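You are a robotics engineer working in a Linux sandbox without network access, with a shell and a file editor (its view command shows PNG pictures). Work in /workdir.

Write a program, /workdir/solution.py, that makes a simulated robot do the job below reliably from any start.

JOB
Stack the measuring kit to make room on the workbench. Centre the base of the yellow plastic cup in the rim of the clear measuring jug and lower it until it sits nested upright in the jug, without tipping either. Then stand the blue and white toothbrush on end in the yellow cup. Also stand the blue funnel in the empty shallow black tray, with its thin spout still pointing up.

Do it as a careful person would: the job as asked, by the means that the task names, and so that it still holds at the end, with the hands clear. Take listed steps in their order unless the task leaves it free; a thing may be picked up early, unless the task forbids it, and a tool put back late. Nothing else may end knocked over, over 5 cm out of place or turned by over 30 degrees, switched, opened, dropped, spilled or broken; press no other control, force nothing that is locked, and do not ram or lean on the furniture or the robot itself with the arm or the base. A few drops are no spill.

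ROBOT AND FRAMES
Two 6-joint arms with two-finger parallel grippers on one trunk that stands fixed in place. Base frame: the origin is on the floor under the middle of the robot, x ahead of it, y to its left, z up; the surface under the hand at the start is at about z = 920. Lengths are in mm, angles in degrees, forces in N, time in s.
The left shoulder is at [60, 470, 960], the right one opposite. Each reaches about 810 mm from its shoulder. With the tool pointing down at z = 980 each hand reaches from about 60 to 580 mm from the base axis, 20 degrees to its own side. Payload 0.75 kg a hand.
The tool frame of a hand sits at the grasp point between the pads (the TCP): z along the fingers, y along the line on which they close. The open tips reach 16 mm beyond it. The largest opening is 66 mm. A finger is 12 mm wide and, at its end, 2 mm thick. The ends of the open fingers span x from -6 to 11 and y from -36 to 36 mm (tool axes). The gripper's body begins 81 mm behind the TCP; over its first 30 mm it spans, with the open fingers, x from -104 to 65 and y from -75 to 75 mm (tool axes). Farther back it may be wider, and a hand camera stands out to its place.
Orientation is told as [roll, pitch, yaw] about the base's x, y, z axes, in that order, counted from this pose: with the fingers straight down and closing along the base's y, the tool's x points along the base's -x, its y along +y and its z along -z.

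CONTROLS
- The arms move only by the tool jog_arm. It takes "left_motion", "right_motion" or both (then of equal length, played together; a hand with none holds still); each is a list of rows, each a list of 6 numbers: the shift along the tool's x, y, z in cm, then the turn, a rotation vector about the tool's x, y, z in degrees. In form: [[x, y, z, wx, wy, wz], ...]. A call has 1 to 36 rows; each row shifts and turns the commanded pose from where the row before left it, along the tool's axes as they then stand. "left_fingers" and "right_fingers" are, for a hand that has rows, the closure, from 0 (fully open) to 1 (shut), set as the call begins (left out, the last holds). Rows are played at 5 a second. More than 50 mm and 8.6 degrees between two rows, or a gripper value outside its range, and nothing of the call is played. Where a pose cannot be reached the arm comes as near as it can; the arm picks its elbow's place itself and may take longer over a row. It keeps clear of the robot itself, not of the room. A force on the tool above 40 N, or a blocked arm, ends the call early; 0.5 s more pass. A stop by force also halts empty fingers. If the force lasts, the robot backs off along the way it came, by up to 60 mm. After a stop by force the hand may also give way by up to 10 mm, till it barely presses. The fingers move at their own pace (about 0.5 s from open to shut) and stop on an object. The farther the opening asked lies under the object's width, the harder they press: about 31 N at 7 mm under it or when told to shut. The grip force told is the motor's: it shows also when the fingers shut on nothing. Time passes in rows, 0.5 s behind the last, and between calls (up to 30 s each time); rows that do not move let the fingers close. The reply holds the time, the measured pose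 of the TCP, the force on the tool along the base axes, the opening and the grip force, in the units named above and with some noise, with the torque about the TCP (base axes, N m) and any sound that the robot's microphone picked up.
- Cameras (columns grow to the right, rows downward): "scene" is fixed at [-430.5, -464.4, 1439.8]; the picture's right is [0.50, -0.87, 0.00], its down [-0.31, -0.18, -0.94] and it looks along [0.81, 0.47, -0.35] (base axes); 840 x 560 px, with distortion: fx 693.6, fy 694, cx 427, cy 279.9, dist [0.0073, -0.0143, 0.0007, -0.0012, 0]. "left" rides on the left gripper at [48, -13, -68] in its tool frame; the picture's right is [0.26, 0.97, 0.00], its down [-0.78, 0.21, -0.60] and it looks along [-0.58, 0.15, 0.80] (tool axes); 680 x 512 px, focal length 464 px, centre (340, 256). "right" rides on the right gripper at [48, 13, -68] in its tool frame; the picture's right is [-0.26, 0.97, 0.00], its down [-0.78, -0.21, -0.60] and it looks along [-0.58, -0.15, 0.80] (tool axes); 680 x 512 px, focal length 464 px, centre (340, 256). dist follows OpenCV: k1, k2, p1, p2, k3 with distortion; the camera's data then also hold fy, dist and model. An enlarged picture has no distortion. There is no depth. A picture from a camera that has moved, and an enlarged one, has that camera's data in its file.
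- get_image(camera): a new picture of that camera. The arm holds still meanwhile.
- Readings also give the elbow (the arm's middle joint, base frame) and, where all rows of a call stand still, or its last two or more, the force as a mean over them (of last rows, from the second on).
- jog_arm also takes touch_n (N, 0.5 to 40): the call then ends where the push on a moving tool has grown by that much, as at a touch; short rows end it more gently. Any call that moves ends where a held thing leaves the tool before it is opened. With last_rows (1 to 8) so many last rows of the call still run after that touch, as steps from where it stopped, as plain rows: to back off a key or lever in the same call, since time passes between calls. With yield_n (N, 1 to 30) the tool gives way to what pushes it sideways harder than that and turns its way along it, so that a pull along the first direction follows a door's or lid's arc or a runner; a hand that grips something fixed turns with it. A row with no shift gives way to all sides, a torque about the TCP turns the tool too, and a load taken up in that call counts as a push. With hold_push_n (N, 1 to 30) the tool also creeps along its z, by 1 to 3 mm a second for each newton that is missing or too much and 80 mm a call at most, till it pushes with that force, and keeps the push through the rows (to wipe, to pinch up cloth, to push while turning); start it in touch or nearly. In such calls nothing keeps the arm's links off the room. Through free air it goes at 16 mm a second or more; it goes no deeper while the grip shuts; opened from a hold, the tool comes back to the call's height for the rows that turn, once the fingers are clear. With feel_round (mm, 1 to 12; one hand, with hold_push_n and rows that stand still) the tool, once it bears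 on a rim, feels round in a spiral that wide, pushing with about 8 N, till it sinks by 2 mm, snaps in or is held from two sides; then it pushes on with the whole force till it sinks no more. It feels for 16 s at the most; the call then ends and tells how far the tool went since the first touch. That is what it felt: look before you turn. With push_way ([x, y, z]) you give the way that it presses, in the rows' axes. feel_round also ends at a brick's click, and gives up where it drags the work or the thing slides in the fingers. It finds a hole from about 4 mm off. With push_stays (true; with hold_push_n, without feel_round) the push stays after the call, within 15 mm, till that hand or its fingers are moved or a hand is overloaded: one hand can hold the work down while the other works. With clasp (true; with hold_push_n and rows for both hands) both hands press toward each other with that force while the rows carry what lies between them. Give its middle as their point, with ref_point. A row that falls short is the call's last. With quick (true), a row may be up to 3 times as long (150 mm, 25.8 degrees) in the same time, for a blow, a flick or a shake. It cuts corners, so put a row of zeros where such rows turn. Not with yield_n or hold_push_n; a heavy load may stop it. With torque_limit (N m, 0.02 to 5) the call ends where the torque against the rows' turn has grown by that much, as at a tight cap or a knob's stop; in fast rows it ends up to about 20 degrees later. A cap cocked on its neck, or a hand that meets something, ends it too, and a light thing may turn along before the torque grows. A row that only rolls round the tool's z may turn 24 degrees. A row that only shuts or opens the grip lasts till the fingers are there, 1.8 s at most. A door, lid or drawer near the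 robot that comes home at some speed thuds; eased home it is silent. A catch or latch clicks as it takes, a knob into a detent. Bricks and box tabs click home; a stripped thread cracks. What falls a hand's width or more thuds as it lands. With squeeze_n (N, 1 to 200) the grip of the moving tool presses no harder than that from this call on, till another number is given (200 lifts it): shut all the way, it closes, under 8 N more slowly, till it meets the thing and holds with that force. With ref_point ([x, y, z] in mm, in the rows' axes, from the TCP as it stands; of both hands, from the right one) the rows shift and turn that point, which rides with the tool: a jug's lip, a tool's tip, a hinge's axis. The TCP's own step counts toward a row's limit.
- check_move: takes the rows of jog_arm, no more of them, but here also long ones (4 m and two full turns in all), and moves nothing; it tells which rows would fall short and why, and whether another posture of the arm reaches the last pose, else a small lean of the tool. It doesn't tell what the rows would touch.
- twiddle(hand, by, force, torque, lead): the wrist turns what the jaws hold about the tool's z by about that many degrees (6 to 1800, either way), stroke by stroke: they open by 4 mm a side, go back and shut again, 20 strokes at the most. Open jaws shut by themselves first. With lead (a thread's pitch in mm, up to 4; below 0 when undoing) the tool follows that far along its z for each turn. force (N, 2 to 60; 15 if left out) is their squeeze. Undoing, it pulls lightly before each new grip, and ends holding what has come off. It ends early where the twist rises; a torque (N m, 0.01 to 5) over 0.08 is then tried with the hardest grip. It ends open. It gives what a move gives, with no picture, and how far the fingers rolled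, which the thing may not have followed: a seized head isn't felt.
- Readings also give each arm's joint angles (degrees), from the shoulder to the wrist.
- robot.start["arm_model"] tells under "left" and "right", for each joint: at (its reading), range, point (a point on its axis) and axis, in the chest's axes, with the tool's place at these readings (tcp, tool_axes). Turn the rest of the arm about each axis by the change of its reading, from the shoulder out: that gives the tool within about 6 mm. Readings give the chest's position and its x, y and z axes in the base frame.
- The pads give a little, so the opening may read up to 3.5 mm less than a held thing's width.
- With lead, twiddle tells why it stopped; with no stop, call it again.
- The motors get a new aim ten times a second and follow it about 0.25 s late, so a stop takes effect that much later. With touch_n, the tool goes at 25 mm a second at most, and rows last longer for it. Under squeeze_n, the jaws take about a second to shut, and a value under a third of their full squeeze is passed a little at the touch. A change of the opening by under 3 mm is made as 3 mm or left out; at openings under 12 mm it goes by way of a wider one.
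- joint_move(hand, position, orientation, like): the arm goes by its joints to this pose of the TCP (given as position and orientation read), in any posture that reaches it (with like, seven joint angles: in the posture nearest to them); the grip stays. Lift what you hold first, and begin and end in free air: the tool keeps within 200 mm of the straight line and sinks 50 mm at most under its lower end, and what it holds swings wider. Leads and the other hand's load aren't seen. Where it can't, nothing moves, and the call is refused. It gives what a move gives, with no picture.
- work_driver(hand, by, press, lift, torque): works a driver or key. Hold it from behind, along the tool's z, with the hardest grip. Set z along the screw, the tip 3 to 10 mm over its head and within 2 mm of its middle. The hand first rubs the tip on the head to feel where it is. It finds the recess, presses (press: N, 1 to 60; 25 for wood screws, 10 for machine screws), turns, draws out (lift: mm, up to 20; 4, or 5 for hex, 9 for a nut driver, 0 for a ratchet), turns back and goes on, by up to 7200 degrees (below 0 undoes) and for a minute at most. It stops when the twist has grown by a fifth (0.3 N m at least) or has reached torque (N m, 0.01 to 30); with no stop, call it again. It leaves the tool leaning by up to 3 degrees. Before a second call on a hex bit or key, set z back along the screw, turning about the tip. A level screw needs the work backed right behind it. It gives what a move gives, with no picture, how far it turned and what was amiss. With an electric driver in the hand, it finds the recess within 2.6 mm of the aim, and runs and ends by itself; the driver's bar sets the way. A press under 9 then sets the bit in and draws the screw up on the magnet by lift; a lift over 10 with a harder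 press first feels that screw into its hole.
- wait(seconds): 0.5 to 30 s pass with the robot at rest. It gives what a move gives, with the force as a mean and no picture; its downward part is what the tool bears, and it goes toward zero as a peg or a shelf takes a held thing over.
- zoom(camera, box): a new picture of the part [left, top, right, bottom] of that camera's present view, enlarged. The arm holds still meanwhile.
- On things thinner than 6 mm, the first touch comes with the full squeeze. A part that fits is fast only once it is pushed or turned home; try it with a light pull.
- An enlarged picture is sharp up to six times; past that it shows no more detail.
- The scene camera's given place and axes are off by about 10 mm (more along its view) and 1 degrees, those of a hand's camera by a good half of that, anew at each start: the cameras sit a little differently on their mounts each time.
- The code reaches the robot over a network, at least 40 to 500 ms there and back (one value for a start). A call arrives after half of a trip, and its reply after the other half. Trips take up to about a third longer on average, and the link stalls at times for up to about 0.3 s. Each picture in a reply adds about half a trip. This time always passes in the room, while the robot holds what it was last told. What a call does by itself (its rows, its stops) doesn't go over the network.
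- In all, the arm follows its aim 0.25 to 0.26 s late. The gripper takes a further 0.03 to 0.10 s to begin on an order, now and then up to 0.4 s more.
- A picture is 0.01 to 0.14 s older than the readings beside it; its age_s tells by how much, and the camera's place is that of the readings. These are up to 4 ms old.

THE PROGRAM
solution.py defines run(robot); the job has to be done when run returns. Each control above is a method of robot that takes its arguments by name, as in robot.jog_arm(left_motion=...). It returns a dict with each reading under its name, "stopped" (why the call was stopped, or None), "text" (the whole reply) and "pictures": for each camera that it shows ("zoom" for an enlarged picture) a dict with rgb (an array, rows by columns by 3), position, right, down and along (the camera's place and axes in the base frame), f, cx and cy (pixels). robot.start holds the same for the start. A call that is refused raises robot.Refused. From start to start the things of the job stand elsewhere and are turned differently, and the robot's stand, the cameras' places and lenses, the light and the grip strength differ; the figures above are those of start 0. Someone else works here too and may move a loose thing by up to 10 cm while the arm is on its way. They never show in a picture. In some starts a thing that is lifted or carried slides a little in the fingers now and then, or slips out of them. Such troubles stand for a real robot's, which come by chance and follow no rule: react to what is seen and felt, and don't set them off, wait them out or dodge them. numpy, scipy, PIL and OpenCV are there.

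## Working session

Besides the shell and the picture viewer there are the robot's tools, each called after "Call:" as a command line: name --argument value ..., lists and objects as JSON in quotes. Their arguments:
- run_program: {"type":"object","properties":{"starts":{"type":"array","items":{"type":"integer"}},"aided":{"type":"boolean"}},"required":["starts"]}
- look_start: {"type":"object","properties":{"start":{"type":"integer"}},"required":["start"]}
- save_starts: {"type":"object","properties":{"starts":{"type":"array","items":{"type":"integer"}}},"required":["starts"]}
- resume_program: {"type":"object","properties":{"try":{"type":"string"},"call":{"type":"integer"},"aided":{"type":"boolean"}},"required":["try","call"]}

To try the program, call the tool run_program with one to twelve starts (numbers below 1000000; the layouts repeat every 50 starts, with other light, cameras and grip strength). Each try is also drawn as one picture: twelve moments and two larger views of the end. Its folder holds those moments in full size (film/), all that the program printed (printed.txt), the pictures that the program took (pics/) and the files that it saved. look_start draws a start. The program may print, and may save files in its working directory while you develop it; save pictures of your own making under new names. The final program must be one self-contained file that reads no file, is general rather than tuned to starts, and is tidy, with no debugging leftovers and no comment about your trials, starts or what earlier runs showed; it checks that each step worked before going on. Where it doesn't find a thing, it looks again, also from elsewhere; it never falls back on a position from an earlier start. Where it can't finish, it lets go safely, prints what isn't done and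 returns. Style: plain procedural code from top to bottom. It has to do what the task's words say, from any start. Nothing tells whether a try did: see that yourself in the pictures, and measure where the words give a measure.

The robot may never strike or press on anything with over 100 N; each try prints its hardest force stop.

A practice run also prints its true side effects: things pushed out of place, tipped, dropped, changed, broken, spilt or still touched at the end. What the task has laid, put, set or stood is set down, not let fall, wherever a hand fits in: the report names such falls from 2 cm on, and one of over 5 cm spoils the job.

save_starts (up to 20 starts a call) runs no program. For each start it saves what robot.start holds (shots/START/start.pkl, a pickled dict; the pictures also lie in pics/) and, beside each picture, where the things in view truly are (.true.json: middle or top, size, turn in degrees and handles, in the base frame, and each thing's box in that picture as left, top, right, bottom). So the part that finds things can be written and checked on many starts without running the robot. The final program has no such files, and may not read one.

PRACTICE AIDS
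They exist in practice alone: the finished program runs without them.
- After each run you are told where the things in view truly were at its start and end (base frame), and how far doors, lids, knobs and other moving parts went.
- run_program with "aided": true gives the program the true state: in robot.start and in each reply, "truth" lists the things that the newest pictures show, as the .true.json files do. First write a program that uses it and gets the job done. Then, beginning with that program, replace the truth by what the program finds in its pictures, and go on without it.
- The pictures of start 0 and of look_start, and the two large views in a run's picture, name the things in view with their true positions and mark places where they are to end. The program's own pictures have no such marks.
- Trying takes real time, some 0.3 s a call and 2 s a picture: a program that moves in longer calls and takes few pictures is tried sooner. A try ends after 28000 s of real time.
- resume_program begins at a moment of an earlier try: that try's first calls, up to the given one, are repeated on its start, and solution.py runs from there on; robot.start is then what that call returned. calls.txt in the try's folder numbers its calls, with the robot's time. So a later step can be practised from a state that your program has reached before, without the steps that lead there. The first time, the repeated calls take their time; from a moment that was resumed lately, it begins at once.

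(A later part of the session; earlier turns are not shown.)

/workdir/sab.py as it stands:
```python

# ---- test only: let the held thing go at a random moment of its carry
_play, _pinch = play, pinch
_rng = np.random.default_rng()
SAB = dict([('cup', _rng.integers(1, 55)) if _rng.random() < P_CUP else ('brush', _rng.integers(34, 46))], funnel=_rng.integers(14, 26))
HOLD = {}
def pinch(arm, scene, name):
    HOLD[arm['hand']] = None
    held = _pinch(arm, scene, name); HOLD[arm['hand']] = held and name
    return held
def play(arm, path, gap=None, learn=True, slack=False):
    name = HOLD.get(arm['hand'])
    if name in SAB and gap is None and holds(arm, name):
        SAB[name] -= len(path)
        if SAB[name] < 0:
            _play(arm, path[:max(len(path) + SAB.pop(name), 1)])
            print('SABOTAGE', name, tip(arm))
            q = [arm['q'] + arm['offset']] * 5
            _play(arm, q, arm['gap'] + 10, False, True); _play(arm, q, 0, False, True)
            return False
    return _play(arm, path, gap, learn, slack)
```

Call:
run_program --starts '[55,64,102,104,107,111,113,115,116,117]' --aided true

```text
start 55: the program ran to its end; ended at 265 s after 118 calls; force stops 0; side effects: none; picture: runs/014_start55/film.png
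truly, at the start (base frame, mm): plastic cup middle [530.0, -247.0, 970.0], turned 13.0 degrees; jug top [398.0, -65.0, 924.0], turned -16.0 degrees; cleaning toothbrush middle [353.0, -371.0, 928.0], turned 134.0 degrees; beaker top [530.0, -247.0, 924.0], turned 13.0 degrees; funnel middle [475.0, 308.0, 982.0], turned 178.0 degrees; draining tray top [450.0, 120.0, 922.0], turned -90.0 degrees; hex key middle [400.0, -540.0, 922.0], turned -10.0 degrees; usb stick middle [540.0, -560.0, 924.0], turned -30.0 degrees; wet pawn middle [620.0, -450.0, 949.0], turned -90.0 degrees; wet cube middle [620.0, -530.0, 939.0], turned -70.0 degrees; smudged paper towel middle [424.0, -786.0, 922.0], its own corners [[328.0, -613.0, 923.0], [258.0, -882.0, 896.0], [520.0, -959.0, 923.0], [597.0, -690.0, 923.0]], 100% lying open; washer start key middle [669.0, -325.0, 966.0], slid to -0.0 (shut 0.0, open 2.0); draining tray middle [450.0, 120.0, 929.0], turned -90.0 degrees; drip tray middle [680.0, -490.0, 929.0], turned -90.0 degrees
truly, at the end (base frame, mm): plastic cup middle [389.0, -60.0, 974.0], turned 15.0 degrees; jug top [398.0, -65.0, 924.0], turned -16.0 degrees; cleaning toothbrush middle [367.0, -49.0, 1011.0], turned 151.0 degrees; beaker top [389.0, -60.0, 928.0], turned 15.0 degrees; funnel middle [452.0, 131.0, 986.0], turned 137.0 degrees; draining tray top [450.0, 120.0, 922.0], turned -90.0 degrees; hex key middle [400.0, -540.0, 922.0], turned -10.0 degrees; usb stick middle [540.0, -560.0, 924.0], turned -30.0 degrees; wet pawn middle [620.0, -450.0, 949.0], turned -90.0 degrees; wet cube middle [620.0, -530.0, 939.0], turned -70.0 degrees
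truly, parts that move: washer start key slides from 0 (shut) to 2 (open) mm: -0 at the start, -0 to -0 on the way, -0 at the end; washer timer dial turns from 0 (shut) to 180 (open) degrees: 0 at the start, 0 to 0 on the way, 0 at the end; curing box door turns from 0 (shut) to 110 (open) degrees: 0 at the start, 0 to 0 on the way, 0 at the end; curing box timer dial turns from 0 (shut) to 180 (open) degrees: 0 at the start, 0 to 0 on the way, 0 at the end; curing box start key slides from 0 (shut) to 2 (open) mm: -0 at the start, -0 to -0 on the way, -0 at the end; bench scale tare button slides from 0 (shut) to 2 (open) mm: -0 at the start, -0 to -0 on the way, -0 at the end

start 64: the program ran to its end; ended at 388 s after 194 calls; force stops 0; side effects: none; picture: runs/014_start64/film.png
truly, at the start (base frame, mm): plastic cup middle [484.0, -288.0, 970.0], turned -115.0 degrees; jug top [407.0, -71.0, 924.0], turned -118.0 degrees; cleaning toothbrush middle [328.0, -365.0, 928.0], turned -163.0 degrees; beaker top [484.0, -288.0, 924.0], turned -115.0 degrees; funnel middle [513.0, 431.0, 982.0], turned 24.0 degrees; draining tray top [369.0, 161.0, 922.0], turned -58.0 degrees; hex key middle [350.0, -490.0, 922.0], turned -10.0 degrees; usb stick middle [490.0, -510.0, 924.0], turned -30.0 degrees; wet cube middle [570.0, -480.0, 939.0], turned -70.0 degrees; wet pawn middle [570.0, -400.0, 949.0], turned -90.0 degrees; smudged paper towel middle [374.0, -736.0, 922.0], its own corners [[278.0, -563.0, 923.0], [208.0, -832.0, 896.0], [470.0, -909.0, 923.0], [547.0, -640.0, 923.0]], 100% lying open; draining tray middle [369.0, 161.0, 929.0], turned -58.0 degrees; drip tray middle [630.0, -440.0, 929.0], turned -90.0 degrees; washer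 start key middle [619.0, -275.0, 966.0], slid to -0.0 (shut 0.0, open 2.0); silicone mat middle [418.0, -797.0, 921.0], its own corners [[270.0, -557.0, 921.0], [254.0, -1026.0, 921.0], [566.0, -1037.0, 921.0], [582.0, -568.0, 921.0]], 100% lying open; curing box door middle [624.0, 203.0, 1113.0], turned to 0.0 degrees (shut 0.0, open 110.0)
truly, at the end (base frame, mm): plastic cup middle [399.0, -65.0, 974.0], turned -112.0 degrees; jug top [407.0, -71.0, 924.0], turned -117.0 degrees; cleaning toothbrush middle [418.0, -52.0, 1021.0], turned 36.0 degrees; beaker top [399.0, -65.0, 928.0], turned -112.0 degrees; funnel middle [375.0, 157.0, 986.0], turned -19.0 degrees; hex key middle [350.0, -490.0, 922.0], turned -10.0 degrees; usb stick middle [490.0, -510.0, 924.0], turned -30.0 degrees; wet cube middle [570.0, -480.0, 939.0], turned -70.0 degrees; wet pawn middle [570.0, -400.0, 949.0], turned -90.0 degrees; draining tray middle [369.0, 161.0, 929.0], turned -58.0 degrees; smudged paper towel middle [374.0, -736.0, 922.0], its own corners [[278.0, -563.0, 923.0], [208.0, -832.0, 896.0], [470.0, -909.0, 923.0], [547.0, -640.0, 923.0]], 100% lying open; curing box door middle [624.0, 203.0, 1113.0], turned to 0.0 degrees (shut 0.0, open 110.0); washer start key middle [619.0, -275.0, 966.0], slid to -0.0 (shut 0.0, open 2.0); drip tray middle [630.0, -440.0, 929.0], turned -90.0 degrees; measuring jug middle [400.0, -84.0, 992.0], turned -117.0 degrees
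truly, parts that move: washer start key slides from 0 (shut) to 2 (open) mm: -0 at the start, -0 to -0 on the way, -0 at the end; curing box door turns from 0 (shut) to 110 (open) degrees: 0 at the start, 0 to 0 on the way, 0 at the end; washer timer dial turns from 0 (shut) to 180 (open) degrees: 0 at the start, 0 to 0 on the way, 0 at the end; curing box timer dial turns from 0 (shut) to 180 (open) degrees: 0 at the start, 0 to 0 on the way, 0 at the end; curing box start key slides from 0 (shut) to 2 (open) mm: -0 at the start, -0 to -0 on the way, -0 at the end; bench scale tare button slides from 0 (shut) to 2 (open) mm: -0 at the start, -0 to -0 on the way, -0 at the end

start 102: the program ran to its end; ended at 324 s after 185 calls; force stops 0; side effects: none; picture: runs/014_start102/film.png
truly, at the start (base frame, mm): plastic cup middle [523.0, -278.0, 970.0], turned -90.0 degrees; jug top [563.0, -148.0, 924.0], turned 177.0 degrees; cleaning toothbrush middle [454.0, -350.0, 928.0], turned 7.0 degrees; beaker top [523.0, -278.0, 924.0], turned -90.0 degrees; funnel middle [531.0, 362.0, 982.0], turned -158.0 degrees; draining tray top [501.0, 128.0, 922.0], turned 86.0 degrees; hex key middle [450.0, -490.0, 922.0], turned -10.0 degrees; usb stick middle [590.0, -510.0, 924.0], turned -30.0 degrees; smudged paper towel middle [474.0, -736.0, 922.0], its own corners [[378.0, -563.0, 923.0], [308.0, -832.0, 896.0], [570.0, -909.0, 923.0], [647.0, -640.0, 923.0]], 100% lying open; wet cube middle [670.0, -480.0, 939.0], turned -70.0 degrees; wet pawn middle [670.0, -400.0, 949.0], turned -90.0 degrees; measuring jug middle [548.0, -147.0, 992.0], turned 177.0 degrees
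truly, at the end (base frame, mm): plastic cup middle [546.0, -141.0, 974.0], turned -124.0 degrees; jug top [561.0, -148.0, 924.0], turned 178.0 degrees; cleaning toothbrush middle [562.0, -133.0, 1014.0], turned 30.0 degrees; beaker top [546.0, -141.0, 928.0], turned -124.0 degrees; funnel middle [499.0, 132.0, 986.0], turned 126.0 degrees; hex key middle [450.0, -490.0, 922.0], turned -10.0 degrees; usb stick middle [590.0, -510.0, 924.0], turned -30.0 degrees
truly, parts that move: washer timer dial turns from 0 (shut) to 180 (open) degrees: 0 at the start, 0 to 0 on the way, 0 at the end; washer start key slides from 0 (shut) to 2 (open) mm: -0 at the start, -0 to -0 on the way, -0 at the end; curing box door turns from 0 (shut) to 110 (open) degrees: 0 at the start, 0 to 0 on the way, 0 at the end; curing box timer dial turns from 0 (shut) to 180 (open) degrees: 0 at the start, 0 to 0 on the way, 0 at the end; curing box start key slides from 0 (shut) to 2 (open) mm: -0 at the start, -0 to -0 on the way, -0 at the end; bench scale tare button slides from 0 (shut) to 2 (open) mm: -0 at the start, -0 to -0 on the way, -0 at the end

start 104: the program ran to its end; ended at 461 s after 206 calls; force stops 0; side effects: none; picture: runs/014_start104/film.png
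truly, at the start (base frame, mm): plastic cup middle [326.0, -302.0, 970.0], turned 65.0 degrees; jug top [408.0, -73.0, 924.0], turned -86.0 degrees; cleaning toothbrush middle [319.0, -426.0, 928.0], turned 173.0 degrees; beaker top [326.0, -302.0, 924.0], turned 65.0 degrees; funnel middle [409.0, 386.0, 982.0], turned 149.0 degrees; hex key middle [350.0, -540.0, 922.0], turned -10.0 degrees; usb stick middle [490.0, -560.0, 924.0], turned -30.0 degrees; wet pawn middle [570.0, -450.0, 949.0], turned -90.0 degrees; wet cube middle [570.0, -530.0, 939.0], turned -70.0 degrees; washer start key middle [619.0, -325.0, 966.0], slid to -0.0 (shut 0.0, open 2.0); smudged paper towel middle [374.0, -786.0, 922.0], its own corners [[278.0, -613.0, 923.0], [208.0, -882.0, 896.0], [470.0, -959.0, 923.0], [547.0, -690.0, 923.0]], 100% lying open; drip tray middle [630.0, -490.0, 929.0], turned -90.0 degrees; washer timer dial middle [608.0, -255.0, 966.0], turned to 0.0 degrees (shut 0.0, open 180.0); wet tower middle [670.0, -530.0, 960.0], turned -30.0 degrees; wet bracket middle [670.0, -450.0, 946.0], turned -50.0 degrees; measuring jug middle [409.0, -88.0, 992.0], turned -86.0 degrees
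truly, at the end (base frame, mm): plastic cup middle [399.0, -71.0, 974.0], turned 60.0 degrees; jug top [408.0, -73.0, 924.0], turned -85.0 degrees; cleaning toothbrush middle [409.0, -49.0, 1022.0], turned 65.0 degrees; beaker top [399.0, -71.0, 928.0], turned 60.0 degrees; funnel middle [379.0, 113.0, 986.0], turned 148.0 degrees; hex key middle [350.0, -540.0, 922.0], turned -10.0 degrees; usb stick middle [490.0, -560.0, 924.0], turned -30.0 degrees; wet pawn middle [570.0, -450.0, 949.0], turned -90.0 degrees; wet cube middle [570.0, -530.0, 939.0], turned -70.0 degrees; washer start key middle [619.0, -325.0, 966.0], slid to -0.0 (shut 0.0, open 2.0); drip tray middle [630.0, -490.0, 929.0], turned -90.0 degrees; washer timer dial middle [608.0, -255.0, 966.0], turned to 0.0 degrees (shut 0.0, open 180.0)
truly, parts that move: washer start key slides from 0 (shut) to 2 (open) mm: -0 at the start, -0 to -0 on the way, -0 at the end; washer timer dial turns from 0 (shut) to 180 (open) degrees: 0 at the start, 0 to 0 on the way, 0 at the end; curing box door turns from 0 (shut) to 110 (open) degrees: 0 at the start, 0 to 0 on the way, 0 at the end; curing box start key slides from 0 (shut) to 2 (open) mm: -0 at the start, -0 to -0 on the way, -0 at the end; curing box timer dial turns from 0 (shut) to 180 (open) degrees: 0 at the start, 0 to 0 on the way, 0 at the end; bench scale tare button slides from 0 (shut) to 2 (open) mm: -0 at the start, -0 to -0 on the way, -0 at the end

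start 107: the program ran to its end; ended at 532 s after 257 calls; force stops 0; side effects: none; picture: runs/014_start107/film.png
truly, at the start (base frame, mm): plastic cup middle [510.0, -212.0, 970.0], turned -29.0 degrees; jug top [356.0, -109.0, 924.0], turned 88.0 degrees; cleaning toothbrush middle [385.0, -423.0, 928.0], turned -159.0 degrees; beaker top [510.0, -212.0, 924.0], turned -29.0 degrees; funnel middle [505.0, 453.0, 982.0], turned -107.0 degrees; draining tray top [401.0, 110.0, 922.0], turned 76.0 degrees; hex key middle [350.0, -490.0, 922.0], turned -10.0 degrees; usb stick middle [490.0, -510.0, 924.0], turned -30.0 degrees; wet cube middle [570.0, -480.0, 939.0], turned -70.0 degrees; wet pawn middle [570.0, -400.0, 949.0], turned -90.0 degrees; smudged paper towel middle [374.0, -736.0, 922.0], its own corners [[278.0, -563.0, 923.0], [208.0, -832.0, 896.0], [470.0, -909.0, 923.0], [547.0, -640.0, 923.0]], 100% lying open; drip tray middle [630.0, -440.0, 929.0], turned -90.0 degrees; measuring jug middle [357.0, -94.0, 992.0], turned 88.0 degrees; washer start key middle [619.0, -275.0, 966.0], slid to -0.0 (shut 0.0, open 2.0); silicone mat middle [418.0, -797.0, 921.0], its own corners [[270.0, -557.0, 921.0], [254.0, -1026.0, 921.0], [566.0, -1037.0, 921.0], [582.0, -568.0, 921.0]], 100% lying open; curing box door middle [624.0, 203.0, 1113.0], turned to 0.0 degrees (shut 0.0, open 110.0)
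truly, at the end (base frame, mm): plastic cup middle [352.0, -107.0, 974.0], turned -90.0 degrees; jug top [356.0, -109.0, 924.0], turned 88.0 degrees; cleaning toothbrush middle [368.0, -89.0, 1022.0], turned 54.0 degrees; beaker top [352.0, -107.0, 928.0], turned -90.0 degrees; funnel middle [396.0, 103.0, 986.0], turned -143.0 degrees; hex key middle [350.0, -490.0, 922.0], turned -10.0 degrees; usb stick middle [490.0, -510.0, 924.0], turned -30.0 degrees; wet pawn middle [570.0, -400.0, 949.0], turned -90.0 degrees; wet cube middle [570.0, -480.0, 939.0], turned -70.0 degrees; measuring jug middle [357.0, -94.0, 992.0], turned 88.0 degrees; smudged paper towel middle [374.0, -736.0, 922.0], its own corners [[278.0, -563.0, 923.0], [208.0, -832.0, 896.0], [470.0, -909.0, 923.0], [547.0, -640.0, 923.0]], 100% lying open; curing box door middle [624.0, 203.0, 1113.0], turned to 0.0 degrees (shut 0.0, open 110.0); washer start key middle [619.0, -275.0, 966.0], slid to -0.0 (shut 0.0, open 2.0); drip tray middle [630.0, -440.0, 929.0], turned -90.0 degrees
truly, parts that move: washer start key slides from 0 (shut) to 2 (open) mm: -0 at the start, -0 to -0 on the way, -0 at the end; curing box door turns from 0 (shut) to 110 (open) degrees: 0 at the start, 0 to 0 on the way, 0 at the end; washer timer dial turns from 0 (shut) to 180 (open) degrees: 0 at the start, 0 to 0 on the way, 0 at the end; curing box timer dial turns from 0 (shut) to 180 (open) degrees: 0 at the start, 0 to 0 on the way, 0 at the end; curing box start key slides from 0 (shut) to 2 (open) mm: -0 at the start, -0 to -0 on the way, -0 at the end; bench scale tare button slides from 0 (shut) to 2 (open) mm: -0 at the start, -0 to -0 on the way, -0 at the end

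start 111: the program ran to its end; ended at 286 s after 158 calls; force stops 0; side effects: none; picture: runs/014_start111/film.png
truly, at the start (base frame, mm): plastic cup middle [447.0, -359.0, 970.0], turned 131.0 degrees; jug top [343.0, -91.0, 924.0], turned 43.0 degrees; cleaning toothbrush middle [326.0, -345.0, 928.0], turned -71.0 degrees; beaker top [447.0, -359.0, 924.0], turned 131.0 degrees; funnel middle [453.0, 459.0, 982.0], turned 172.0 degrees; draining tray top [342.0, 157.0, 922.0], turned -10.0 degrees; hex key middle [350.0, -490.0, 922.0], turned -10.0 degrees; usb stick middle [490.0, -510.0, 924.0], turned -30.0 degrees; wet cube middle [570.0, -480.0, 939.0], turned -70.0 degrees; wet pawn middle [570.0, -400.0, 949.0], turned -90.0 degrees; smudged paper towel middle [374.0, -736.0, 922.0], its own corners [[278.0, -563.0, 923.0], [208.0, -832.0, 896.0], [470.0, -909.0, 923.0], [547.0, -640.0, 923.0]], 100% lying open; draining tray middle [342.0, 157.0, 929.0], turned -10.0 degrees; drip tray middle [630.0, -440.0, 929.0], turned -90.0 degrees; measuring jug middle [354.0, -81.0, 992.0], turned 43.0 degrees; silicone mat middle [418.0, -797.0, 921.0], its own corners [[270.0, -557.0, 921.0], [254.0, -1026.0, 921.0], [566.0, -1037.0, 921.0], [582.0, -568.0, 921.0]], 100% lying open; curing box door middle [624.0, 203.0, 1113.0], turned to 0.0 degrees (shut 0.0, open 110.0)
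truly, at the end (base frame, mm): plastic cup middle [344.0, -93.0, 974.0], turned 154.0 degrees; jug top [343.0, -91.0, 924.0], turned 43.0 degrees; cleaning toothbrush middle [358.0, -81.0, 1014.0], turned 30.0 degrees; beaker top [344.0, -93.0, 928.0], turned 154.0 degrees; funnel middle [337.0, 160.0, 986.0], turned 135.0 degrees; draining tray top [342.0, 157.0, 922.0], turned -10.0 degrees; hex key middle [350.0, -490.0, 922.0], turned -10.0 degrees; usb stick middle [490.0, -510.0, 924.0], turned -30.0 degrees; wet cube middle [570.0, -480.0, 939.0], turned -70.0 degrees; wet pawn middle [570.0, -400.0, 949.0], turned -90.0 degrees; draining tray middle [342.0, 157.0, 929.0], turned -10.0 degrees; smudged paper towel middle [374.0, -736.0, 922.0], its own corners [[278.0, -563.0, 923.0], [208.0, -832.0, 896.0], [470.0, -909.0, 923.0], [547.0, -640.0, 923.0]], 100% lying open; curing box door middle [624.0, 203.0, 1113.0], turned to 0.0 degrees (shut 0.0, open 110.0); measuring jug middle [354.0, -81.0, 992.0], turned 43.0 degrees; drip tray middle [630.0, -440.0, 929.0], turned -90.0 degrees; washer start key middle [619.0, -275.0, 966.0], slid to -0.0 (shut 0.0, open 2.0)
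truly, parts that move: curing box door turns from 0 (shut) to 110 (open) degrees: 0 at the start, 0 to 0 on the way, 0 at the end; washer start key slides from 0 (shut) to 2 (open) mm: -0 at the start, -0 to -0 on the way, -0 at the end; washer timer dial turns from 0 (shut) to 180 (open) degrees: 0 at the start, 0 to 0 on the way, 0 at the end; curing box timer dial turns from 0 (shut) to 180 (open) degrees: 0 at the start, 0 to 0 on the way, 0 at the end; curing box start key slides from 0 (shut) to 2 (open) mm: -0 at the start, -0 to -0 on the way, -0 at the end; bench scale tare button slides from 0 (shut) to 2 (open) mm: -0 at the start, -0 to -0 on the way, -0 at the end

start 113: the program ran to its end; ended at 283 s after 157 calls; force stops 0; side effects: none; picture: runs/014_start113/film.png
truly, at the start (base frame, mm): plastic cup middle [502.0, -355.0, 970.0], turned -74.0 degrees; cleaning toothbrush middle [370.0, -320.0, 928.0], turned -54.0 degrees; beaker top [502.0, -355.0, 924.0], turned -74.0 degrees; funnel middle [394.0, 440.0, 982.0], turned -121.0 degrees; draining tray top [425.0, 169.0, 922.0], turned -119.0 degrees; hex key middle [400.0, -440.0, 922.0], turned -10.0 degrees; usb stick middle [540.0, -460.0, 924.0], turned -30.0 degrees; smudged paper towel middle [424.0, -686.0, 922.0], its own corners [[328.0, -513.0, 923.0], [258.0, -782.0, 896.0], [520.0, -859.0, 923.0], [597.0, -590.0, 923.0]], 100% lying open; wet cube middle [620.0, -430.0, 939.0], turned -70.0 degrees; draining tray middle [425.0, 169.0, 929.0], turned -119.0 degrees; silicone mat middle [468.0, -747.0, 921.0], its own corners [[320.0, -507.0, 921.0], [304.0, -976.0, 921.0], [616.0, -987.0, 921.0], [632.0, -518.0, 921.0]], 100% lying open; wet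 pawn middle [620.0, -350.0, 949.0], turned -90.0 degrees; stained paper towel middle [452.0, -790.0, 923.0], its own corners [[325.0, -643.0, 923.0], [310.0, -923.0, 923.0], [579.0, -937.0, 923.0], [594.0, -657.0, 923.0]], 100% lying open; measuring jug middle [419.0, -91.0, 992.0], turned 123.0 degrees; curing box door middle [674.0, 253.0, 1113.0], turned to 0.0 degrees (shut 0.0, open 110.0); tongs middle [610.0, 229.0, 935.0], turned -90.0 degrees
truly, at the end (base frame, mm): plastic cup middle [415.0, -94.0, 974.0], turned -66.0 degrees; jug top [427.0, -103.0, 924.0], turned 123.0 degrees; cleaning toothbrush middle [431.0, -85.0, 1014.0], turned 28.0 degrees; beaker top [415.0, -94.0, 928.0], turned -66.0 degrees; funnel middle [418.0, 167.0, 986.0], turned -161.0 degrees; hex key middle [400.0, -440.0, 922.0], turned -10.0 degrees; usb stick middle [540.0, -460.0, 924.0], turned -30.0 degrees; smudged paper towel middle [424.0, -686.0, 922.0], its own corners [[328.0, -513.0, 923.0], [258.0, -782.0, 896.0], [520.0, -859.0, 923.0], [597.0, -590.0, 923.0]], 100% lying open; draining tray middle [425.0, 169.0, 929.0], turned -119.0 degrees; wet cube middle [620.0, -430.0, 939.0], turned -70.0 degrees; curing box door middle [674.0, 253.0, 1113.0], turned to 0.0 degrees (shut 0.0, open 110.0); measuring jug middle [419.0, -91.0, 992.0], turned 123.0 degrees; wet pawn middle [620.0, -350.0, 949.0], turned -90.0 degrees
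truly, parts that move: curing box door turns from 0 (shut) to 110 (open) degrees: 0 at the start, 0 to 0 on the way, 0 at the end; washer timer dial turns from 0 (shut) to 180 (open) degrees: 0 at the start, 0 to 0 on the way, 0 at the end; washer start key slides from 0 (shut) to 2 (open) mm: -0 at the start, -0 to -0 on the way, -0 at the end; curing box timer dial turns from 0 (shut) to 180 (open) degrees: 0 at the start, 0 to 0 on the way, 0 at the end; curing box start key slides from 0 (shut) to 2 (open) mm: -0 at the start, -0 to -0 on the way, -0 at the end; bench scale tare button slides from 0 (shut) to 2 (open) mm: -0 at the start, -0 to -0 on the way, -0 at the end

start 115: the program ran to its end; ended at 455 s after 195 calls; force stops 0; side effects: none; picture: runs/014_start115/film.png
truly, at the start (base frame, mm): plastic cup middle [529.0, -330.0, 970.0], turned 16.0 degrees; jug top [396.0, -141.0, 924.0], turned -159.0 degrees; cleaning toothbrush middle [391.0, -366.0, 928.0], turned 99.0 degrees; beaker top [529.0, -330.0, 924.0], turned 16.0 degrees; funnel middle [548.0, 392.0, 982.0], turned 108.0 degrees; draining tray top [468.0, 110.0, 922.0], turned -19.0 degrees; hex key middle [400.0, -540.0, 922.0], turned -10.0 degrees; usb stick middle [540.0, -560.0, 924.0], turned -30.0 degrees; measuring jug middle [382.0, -146.0, 992.0], turned -159.0 degrees; wet pawn middle [620.0, -450.0, 949.0], turned -90.0 degrees; wet cube middle [620.0, -530.0, 939.0], turned -70.0 degrees; smudged paper towel middle [424.0, -786.0, 922.0], its own corners [[328.0, -613.0, 923.0], [258.0, -882.0, 896.0], [520.0, -959.0, 923.0], [597.0, -690.0, 923.0]], 100% lying open; washer start key middle [669.0, -325.0, 966.0], slid to -0.0 (shut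 0.0, open 2.0); drip tray middle [680.0, -490.0, 929.0], turned -90.0 degrees
truly, at the end (base frame, mm): plastic cup middle [392.0, -140.0, 974.0], turned 7.0 degrees; jug top [396.0, -141.0, 924.0], turned -159.0 degrees; cleaning toothbrush middle [394.0, -103.0, 1056.0], turned 109.0 degrees; beaker top [392.0, -140.0, 928.0], turned 7.0 degrees; funnel middle [467.0, 114.0, 986.0], turned 121.0 degrees; hex key middle [400.0, -540.0, 922.0], turned -10.0 degrees; usb stick middle [540.0, -560.0, 924.0], turned -30.0 degrees; measuring jug middle [382.0, -146.0, 992.0], turned -159.0 degrees; wet pawn middle [620.0, -450.0, 949.0], turned -90.0 degrees; wet cube middle [620.0, -530.0, 939.0], turned -70.0 degrees
truly, parts that move: washer start key slides from 0 (shut) to 2 (open) mm: -0 at the start, -0 to -0 on the way, -0 at the end; washer timer dial turns from 0 (shut) to 180 (open) degrees: 0 at the start, 0 to 0 on the way, 0 at the end; curing box door turns from 0 (shut) to 110 (open) degrees: 0 at the start, 0 to 0 on the way, 0 at the end; curing box timer dial turns from 0 (shut) to 180 (open) degrees: 0 at the start, 0 to 0 on the way, 0 at the end; curing box start key slides from 0 (shut) to 2 (open) mm: -0 at the start, -0 to -0 on the way, -0 at the end; bench scale tare button slides from 0 (shut) to 2 (open) mm: -0 at the start, -0 to -0 on the way, -0 at the end

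start 116: the program ran to its end; ended at 394 s after 188 calls; force stops 0; side effects: brush was dropped, not set down; picture: runs/014_start116/film.png
truly, at the start (base frame, mm): plastic cup middle [610.0, -386.0, 970.0], turned -76.0 degrees; jug top [534.0, -214.0, 924.0], turned -8.0 degrees; cleaning toothbrush middle [464.0, -426.0, 928.0], turned 34.0 degrees; beaker top [610.0, -386.0, 924.0], turned -76.0 degrees; funnel middle [502.0, 436.0, 982.0], turned 122.0 degrees; draining tray top [529.0, 107.0, 922.0], turned 92.0 degrees; hex key middle [500.0, -540.0, 922.0], turned -10.0 degrees; measuring jug middle [548.0, -216.0, 992.0], turned -8.0 degrees; usb stick middle [640.0, -560.0, 924.0], turned -30.0 degrees
truly, at the end (base frame, mm): plastic cup middle [523.0, -207.0, 974.0], turned -109.0 degrees; jug top [534.0, -214.0, 924.0], turned -7.0 degrees; cleaning toothbrush middle [532.0, -192.0, 1015.0], turned 68.0 degrees; beaker top [523.0, -207.0, 928.0], turned -109.0 degrees; funnel middle [536.0, 111.0, 986.0], turned 45.0 degrees; hex key middle [500.0, -540.0, 922.0], turned -10.0 degrees; measuring jug middle [548.0, -216.0, 992.0], turned -7.0 degrees
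truly, parts that move: curing box door turns from 0 (shut) to 110 (open) degrees: 0 at the start, 0 to 0 on the way, 0 at the end; washer start key slides from 0 (shut) to 2 (open) mm: -0 at the start, -0 to -0 on the way, -0 at the end; washer timer dial turns from 0 (shut) to 180 (open) degrees: 0 at the start, 0 to 0 on the way, 0 at the end; curing box start key slides from 0 (shut) to 2 (open) mm: -0 at the start, -0 to -0 on the way, -0 at the end; curing box timer dial turns from 0 (shut) to 180 (open) degrees: 0 at the start, 0 to 0 on the way, 0 at the end

start 117: the program ran to its end; ended at 453 s after 214 calls; force stops 0; side effects: none; picture: runs/014_start117/film.png
truly, at the start (base frame, mm): plastic cup middle [431.0, -274.0, 970.0], turned 68.0 degrees; jug top [395.0, -9.0, 924.0], turned 52.0 degrees; cleaning toothbrush middle [309.0, -310.0, 928.0], turned -57.0 degrees; beaker top [431.0, -274.0, 924.0], turned 68.0 degrees; funnel middle [344.0, 499.0, 982.0], turned 9.0 degrees; draining tray top [328.0, 243.0, 922.0], turned -105.0 degrees; hex key middle [350.0, -440.0, 922.0], turned -10.0 degrees; usb stick middle [490.0, -460.0, 924.0], turned -30.0 degrees; draining tray middle [328.0, 243.0, 929.0], turned -105.0 degrees; smudged paper towel middle [374.0, -686.0, 922.0], its own corners [[278.0, -513.0, 923.0], [208.0, -782.0, 896.0], [470.0, -859.0, 923.0], [547.0, -590.0, 923.0]], 100% lying open; wet cube middle [570.0, -430.0, 939.0], turned -70.0 degrees; wet pawn middle [570.0, -350.0, 949.0], turned -90.0 degrees; silicone mat middle [418.0, -747.0, 921.0], its own corners [[270.0, -507.0, 921.0], [254.0, -976.0, 921.0], [566.0, -987.0, 921.0], [582.0, -518.0, 921.0]], 100% lying open; curing box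 door middle [624.0, 253.0, 1113.0], turned to 0.0 degrees (shut 0.0, open 110.0); stained paper towel middle [402.0, -790.0, 923.0], its own corners [[275.0, -643.0, 923.0], [260.0, -923.0, 923.0], [529.0, -937.0, 923.0], [544.0, -657.0, 923.0]], 100% lying open; drip tray middle [630.0, -390.0, 929.0], turned -90.0 degrees
truly, at the end (base frame, mm): plastic cup middle [386.0, -7.0, 974.0], turned 63.0 degrees; jug top [395.0, -9.0, 924.0], turned 53.0 degrees; cleaning toothbrush middle [400.0, 5.0, 1014.0], turned 47.0 degrees; beaker top [386.0, -7.0, 928.0], turned 63.0 degrees; funnel middle [339.0, 245.0, 986.0], turned 37.0 degrees; hex key middle [350.0, -440.0, 922.0], turned -10.0 degrees; usb stick middle [490.0, -460.0, 924.0], turned -30.0 degrees; draining tray middle [328.0, 243.0, 929.0], turned -105.0 degrees; smudged paper towel middle [374.0, -686.0, 922.0], its own corners [[278.0, -513.0, 923.0], [208.0, -782.0, 896.0], [470.0, -859.0, 923.0], [547.0, -590.0, 923.0]], 100% lying open; curing box door middle [624.0, 253.0, 1113.0], turned to 0.0 degrees (shut 0.0, open 110.0); wet cube middle [570.0, -430.0, 939.0], turned -70.0 degrees; wet pawn middle [570.0, -350.0, 949.0], turned -90.0 degrees; silicone mat middle [418.0, -747.0, 921.0], its own corners [[270.0, -507.0, 921.0], [254.0, -976.0, 921.0], [566.0, -987.0, 921.0], [582.0, -518.0, 921.0]], 100% lying open; tongs middle [560.0, 229.0, 935.0], turned -90.0 degrees; curing box timer dial middle [608.0, 245.0, 966.0], turned to 0.0 degrees (shut 0.0, open 180.0); drip tray middle [630.0, -390.0, 929.0], turned -90.0 degrees
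truly, parts that move: curing box door turns from 0 (shut) to 110 (open) degrees: 0 at the start, 0 to 0 on the way, 0 at the end; curing box timer dial turns from 0 (shut) to 180 (open) degrees: 0 at the start, 0 to 0 on the way, 0 at the end; washer start key slides from 0 (shut) to 2 (open) mm: -0 at the start, -0 to -0 on the way, -0 at the end; washer timer dial turns from 0 (shut) to 180 (open) degrees: 0 at the start, 0 to 0 on the way, 0 at the end; curing box start key slides from 0 (shut) to 2 (open) mm: -0 at the start, -0 to -0 on the way, -0 at the end
```

```bash
cd /workdir && ls && ls runs | tail -20 && wc -l core.py see.py job.py dev.py sab.py && cat final.sh mk.sh
```

```text
ba.py
ba2.py
base.py
cc.py
chk.py
core.py
core_v1.py
core_v2.py
cov.py
dev.py
dp.py
exp1.py
exp2.py
final.sh
fing.py
gaps.py
ih.py
ih2.py
ih3.py
items.pkl
job.py
job_v1.py
job_v2.py
kin.py
layouts.pkl
lg.py
mk.sh
mont.py
pics
poses.py
rp.py
runs
sab.py
see.py
see_v1.py
see_v2.py
shots
show.py
solution.py
start0
t.py
tf.py
tg.py
tr.py
v
viz.py
013_start53
013_start55
013_start56
013_start57
013_start58
013_start59
013_start60
013_start62
013_start64
013_start69
014_start102
014_start104
014_start107
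014_start111
014_start113
014_start115
014_start116
014_start117
014_start55
014_start64
  439 core.py
  260 see.py
  595 job.py
   33 dev.py
   21 sab.py
 1348 total
cat core.py see.py job.py | grep -v '#D$' > solution.py
python -c "import ast;ast.parse(open('solution.py').read())" && grep -n "print(" solution.py
cat core.py see.py job.py dev.py > solution.py
```

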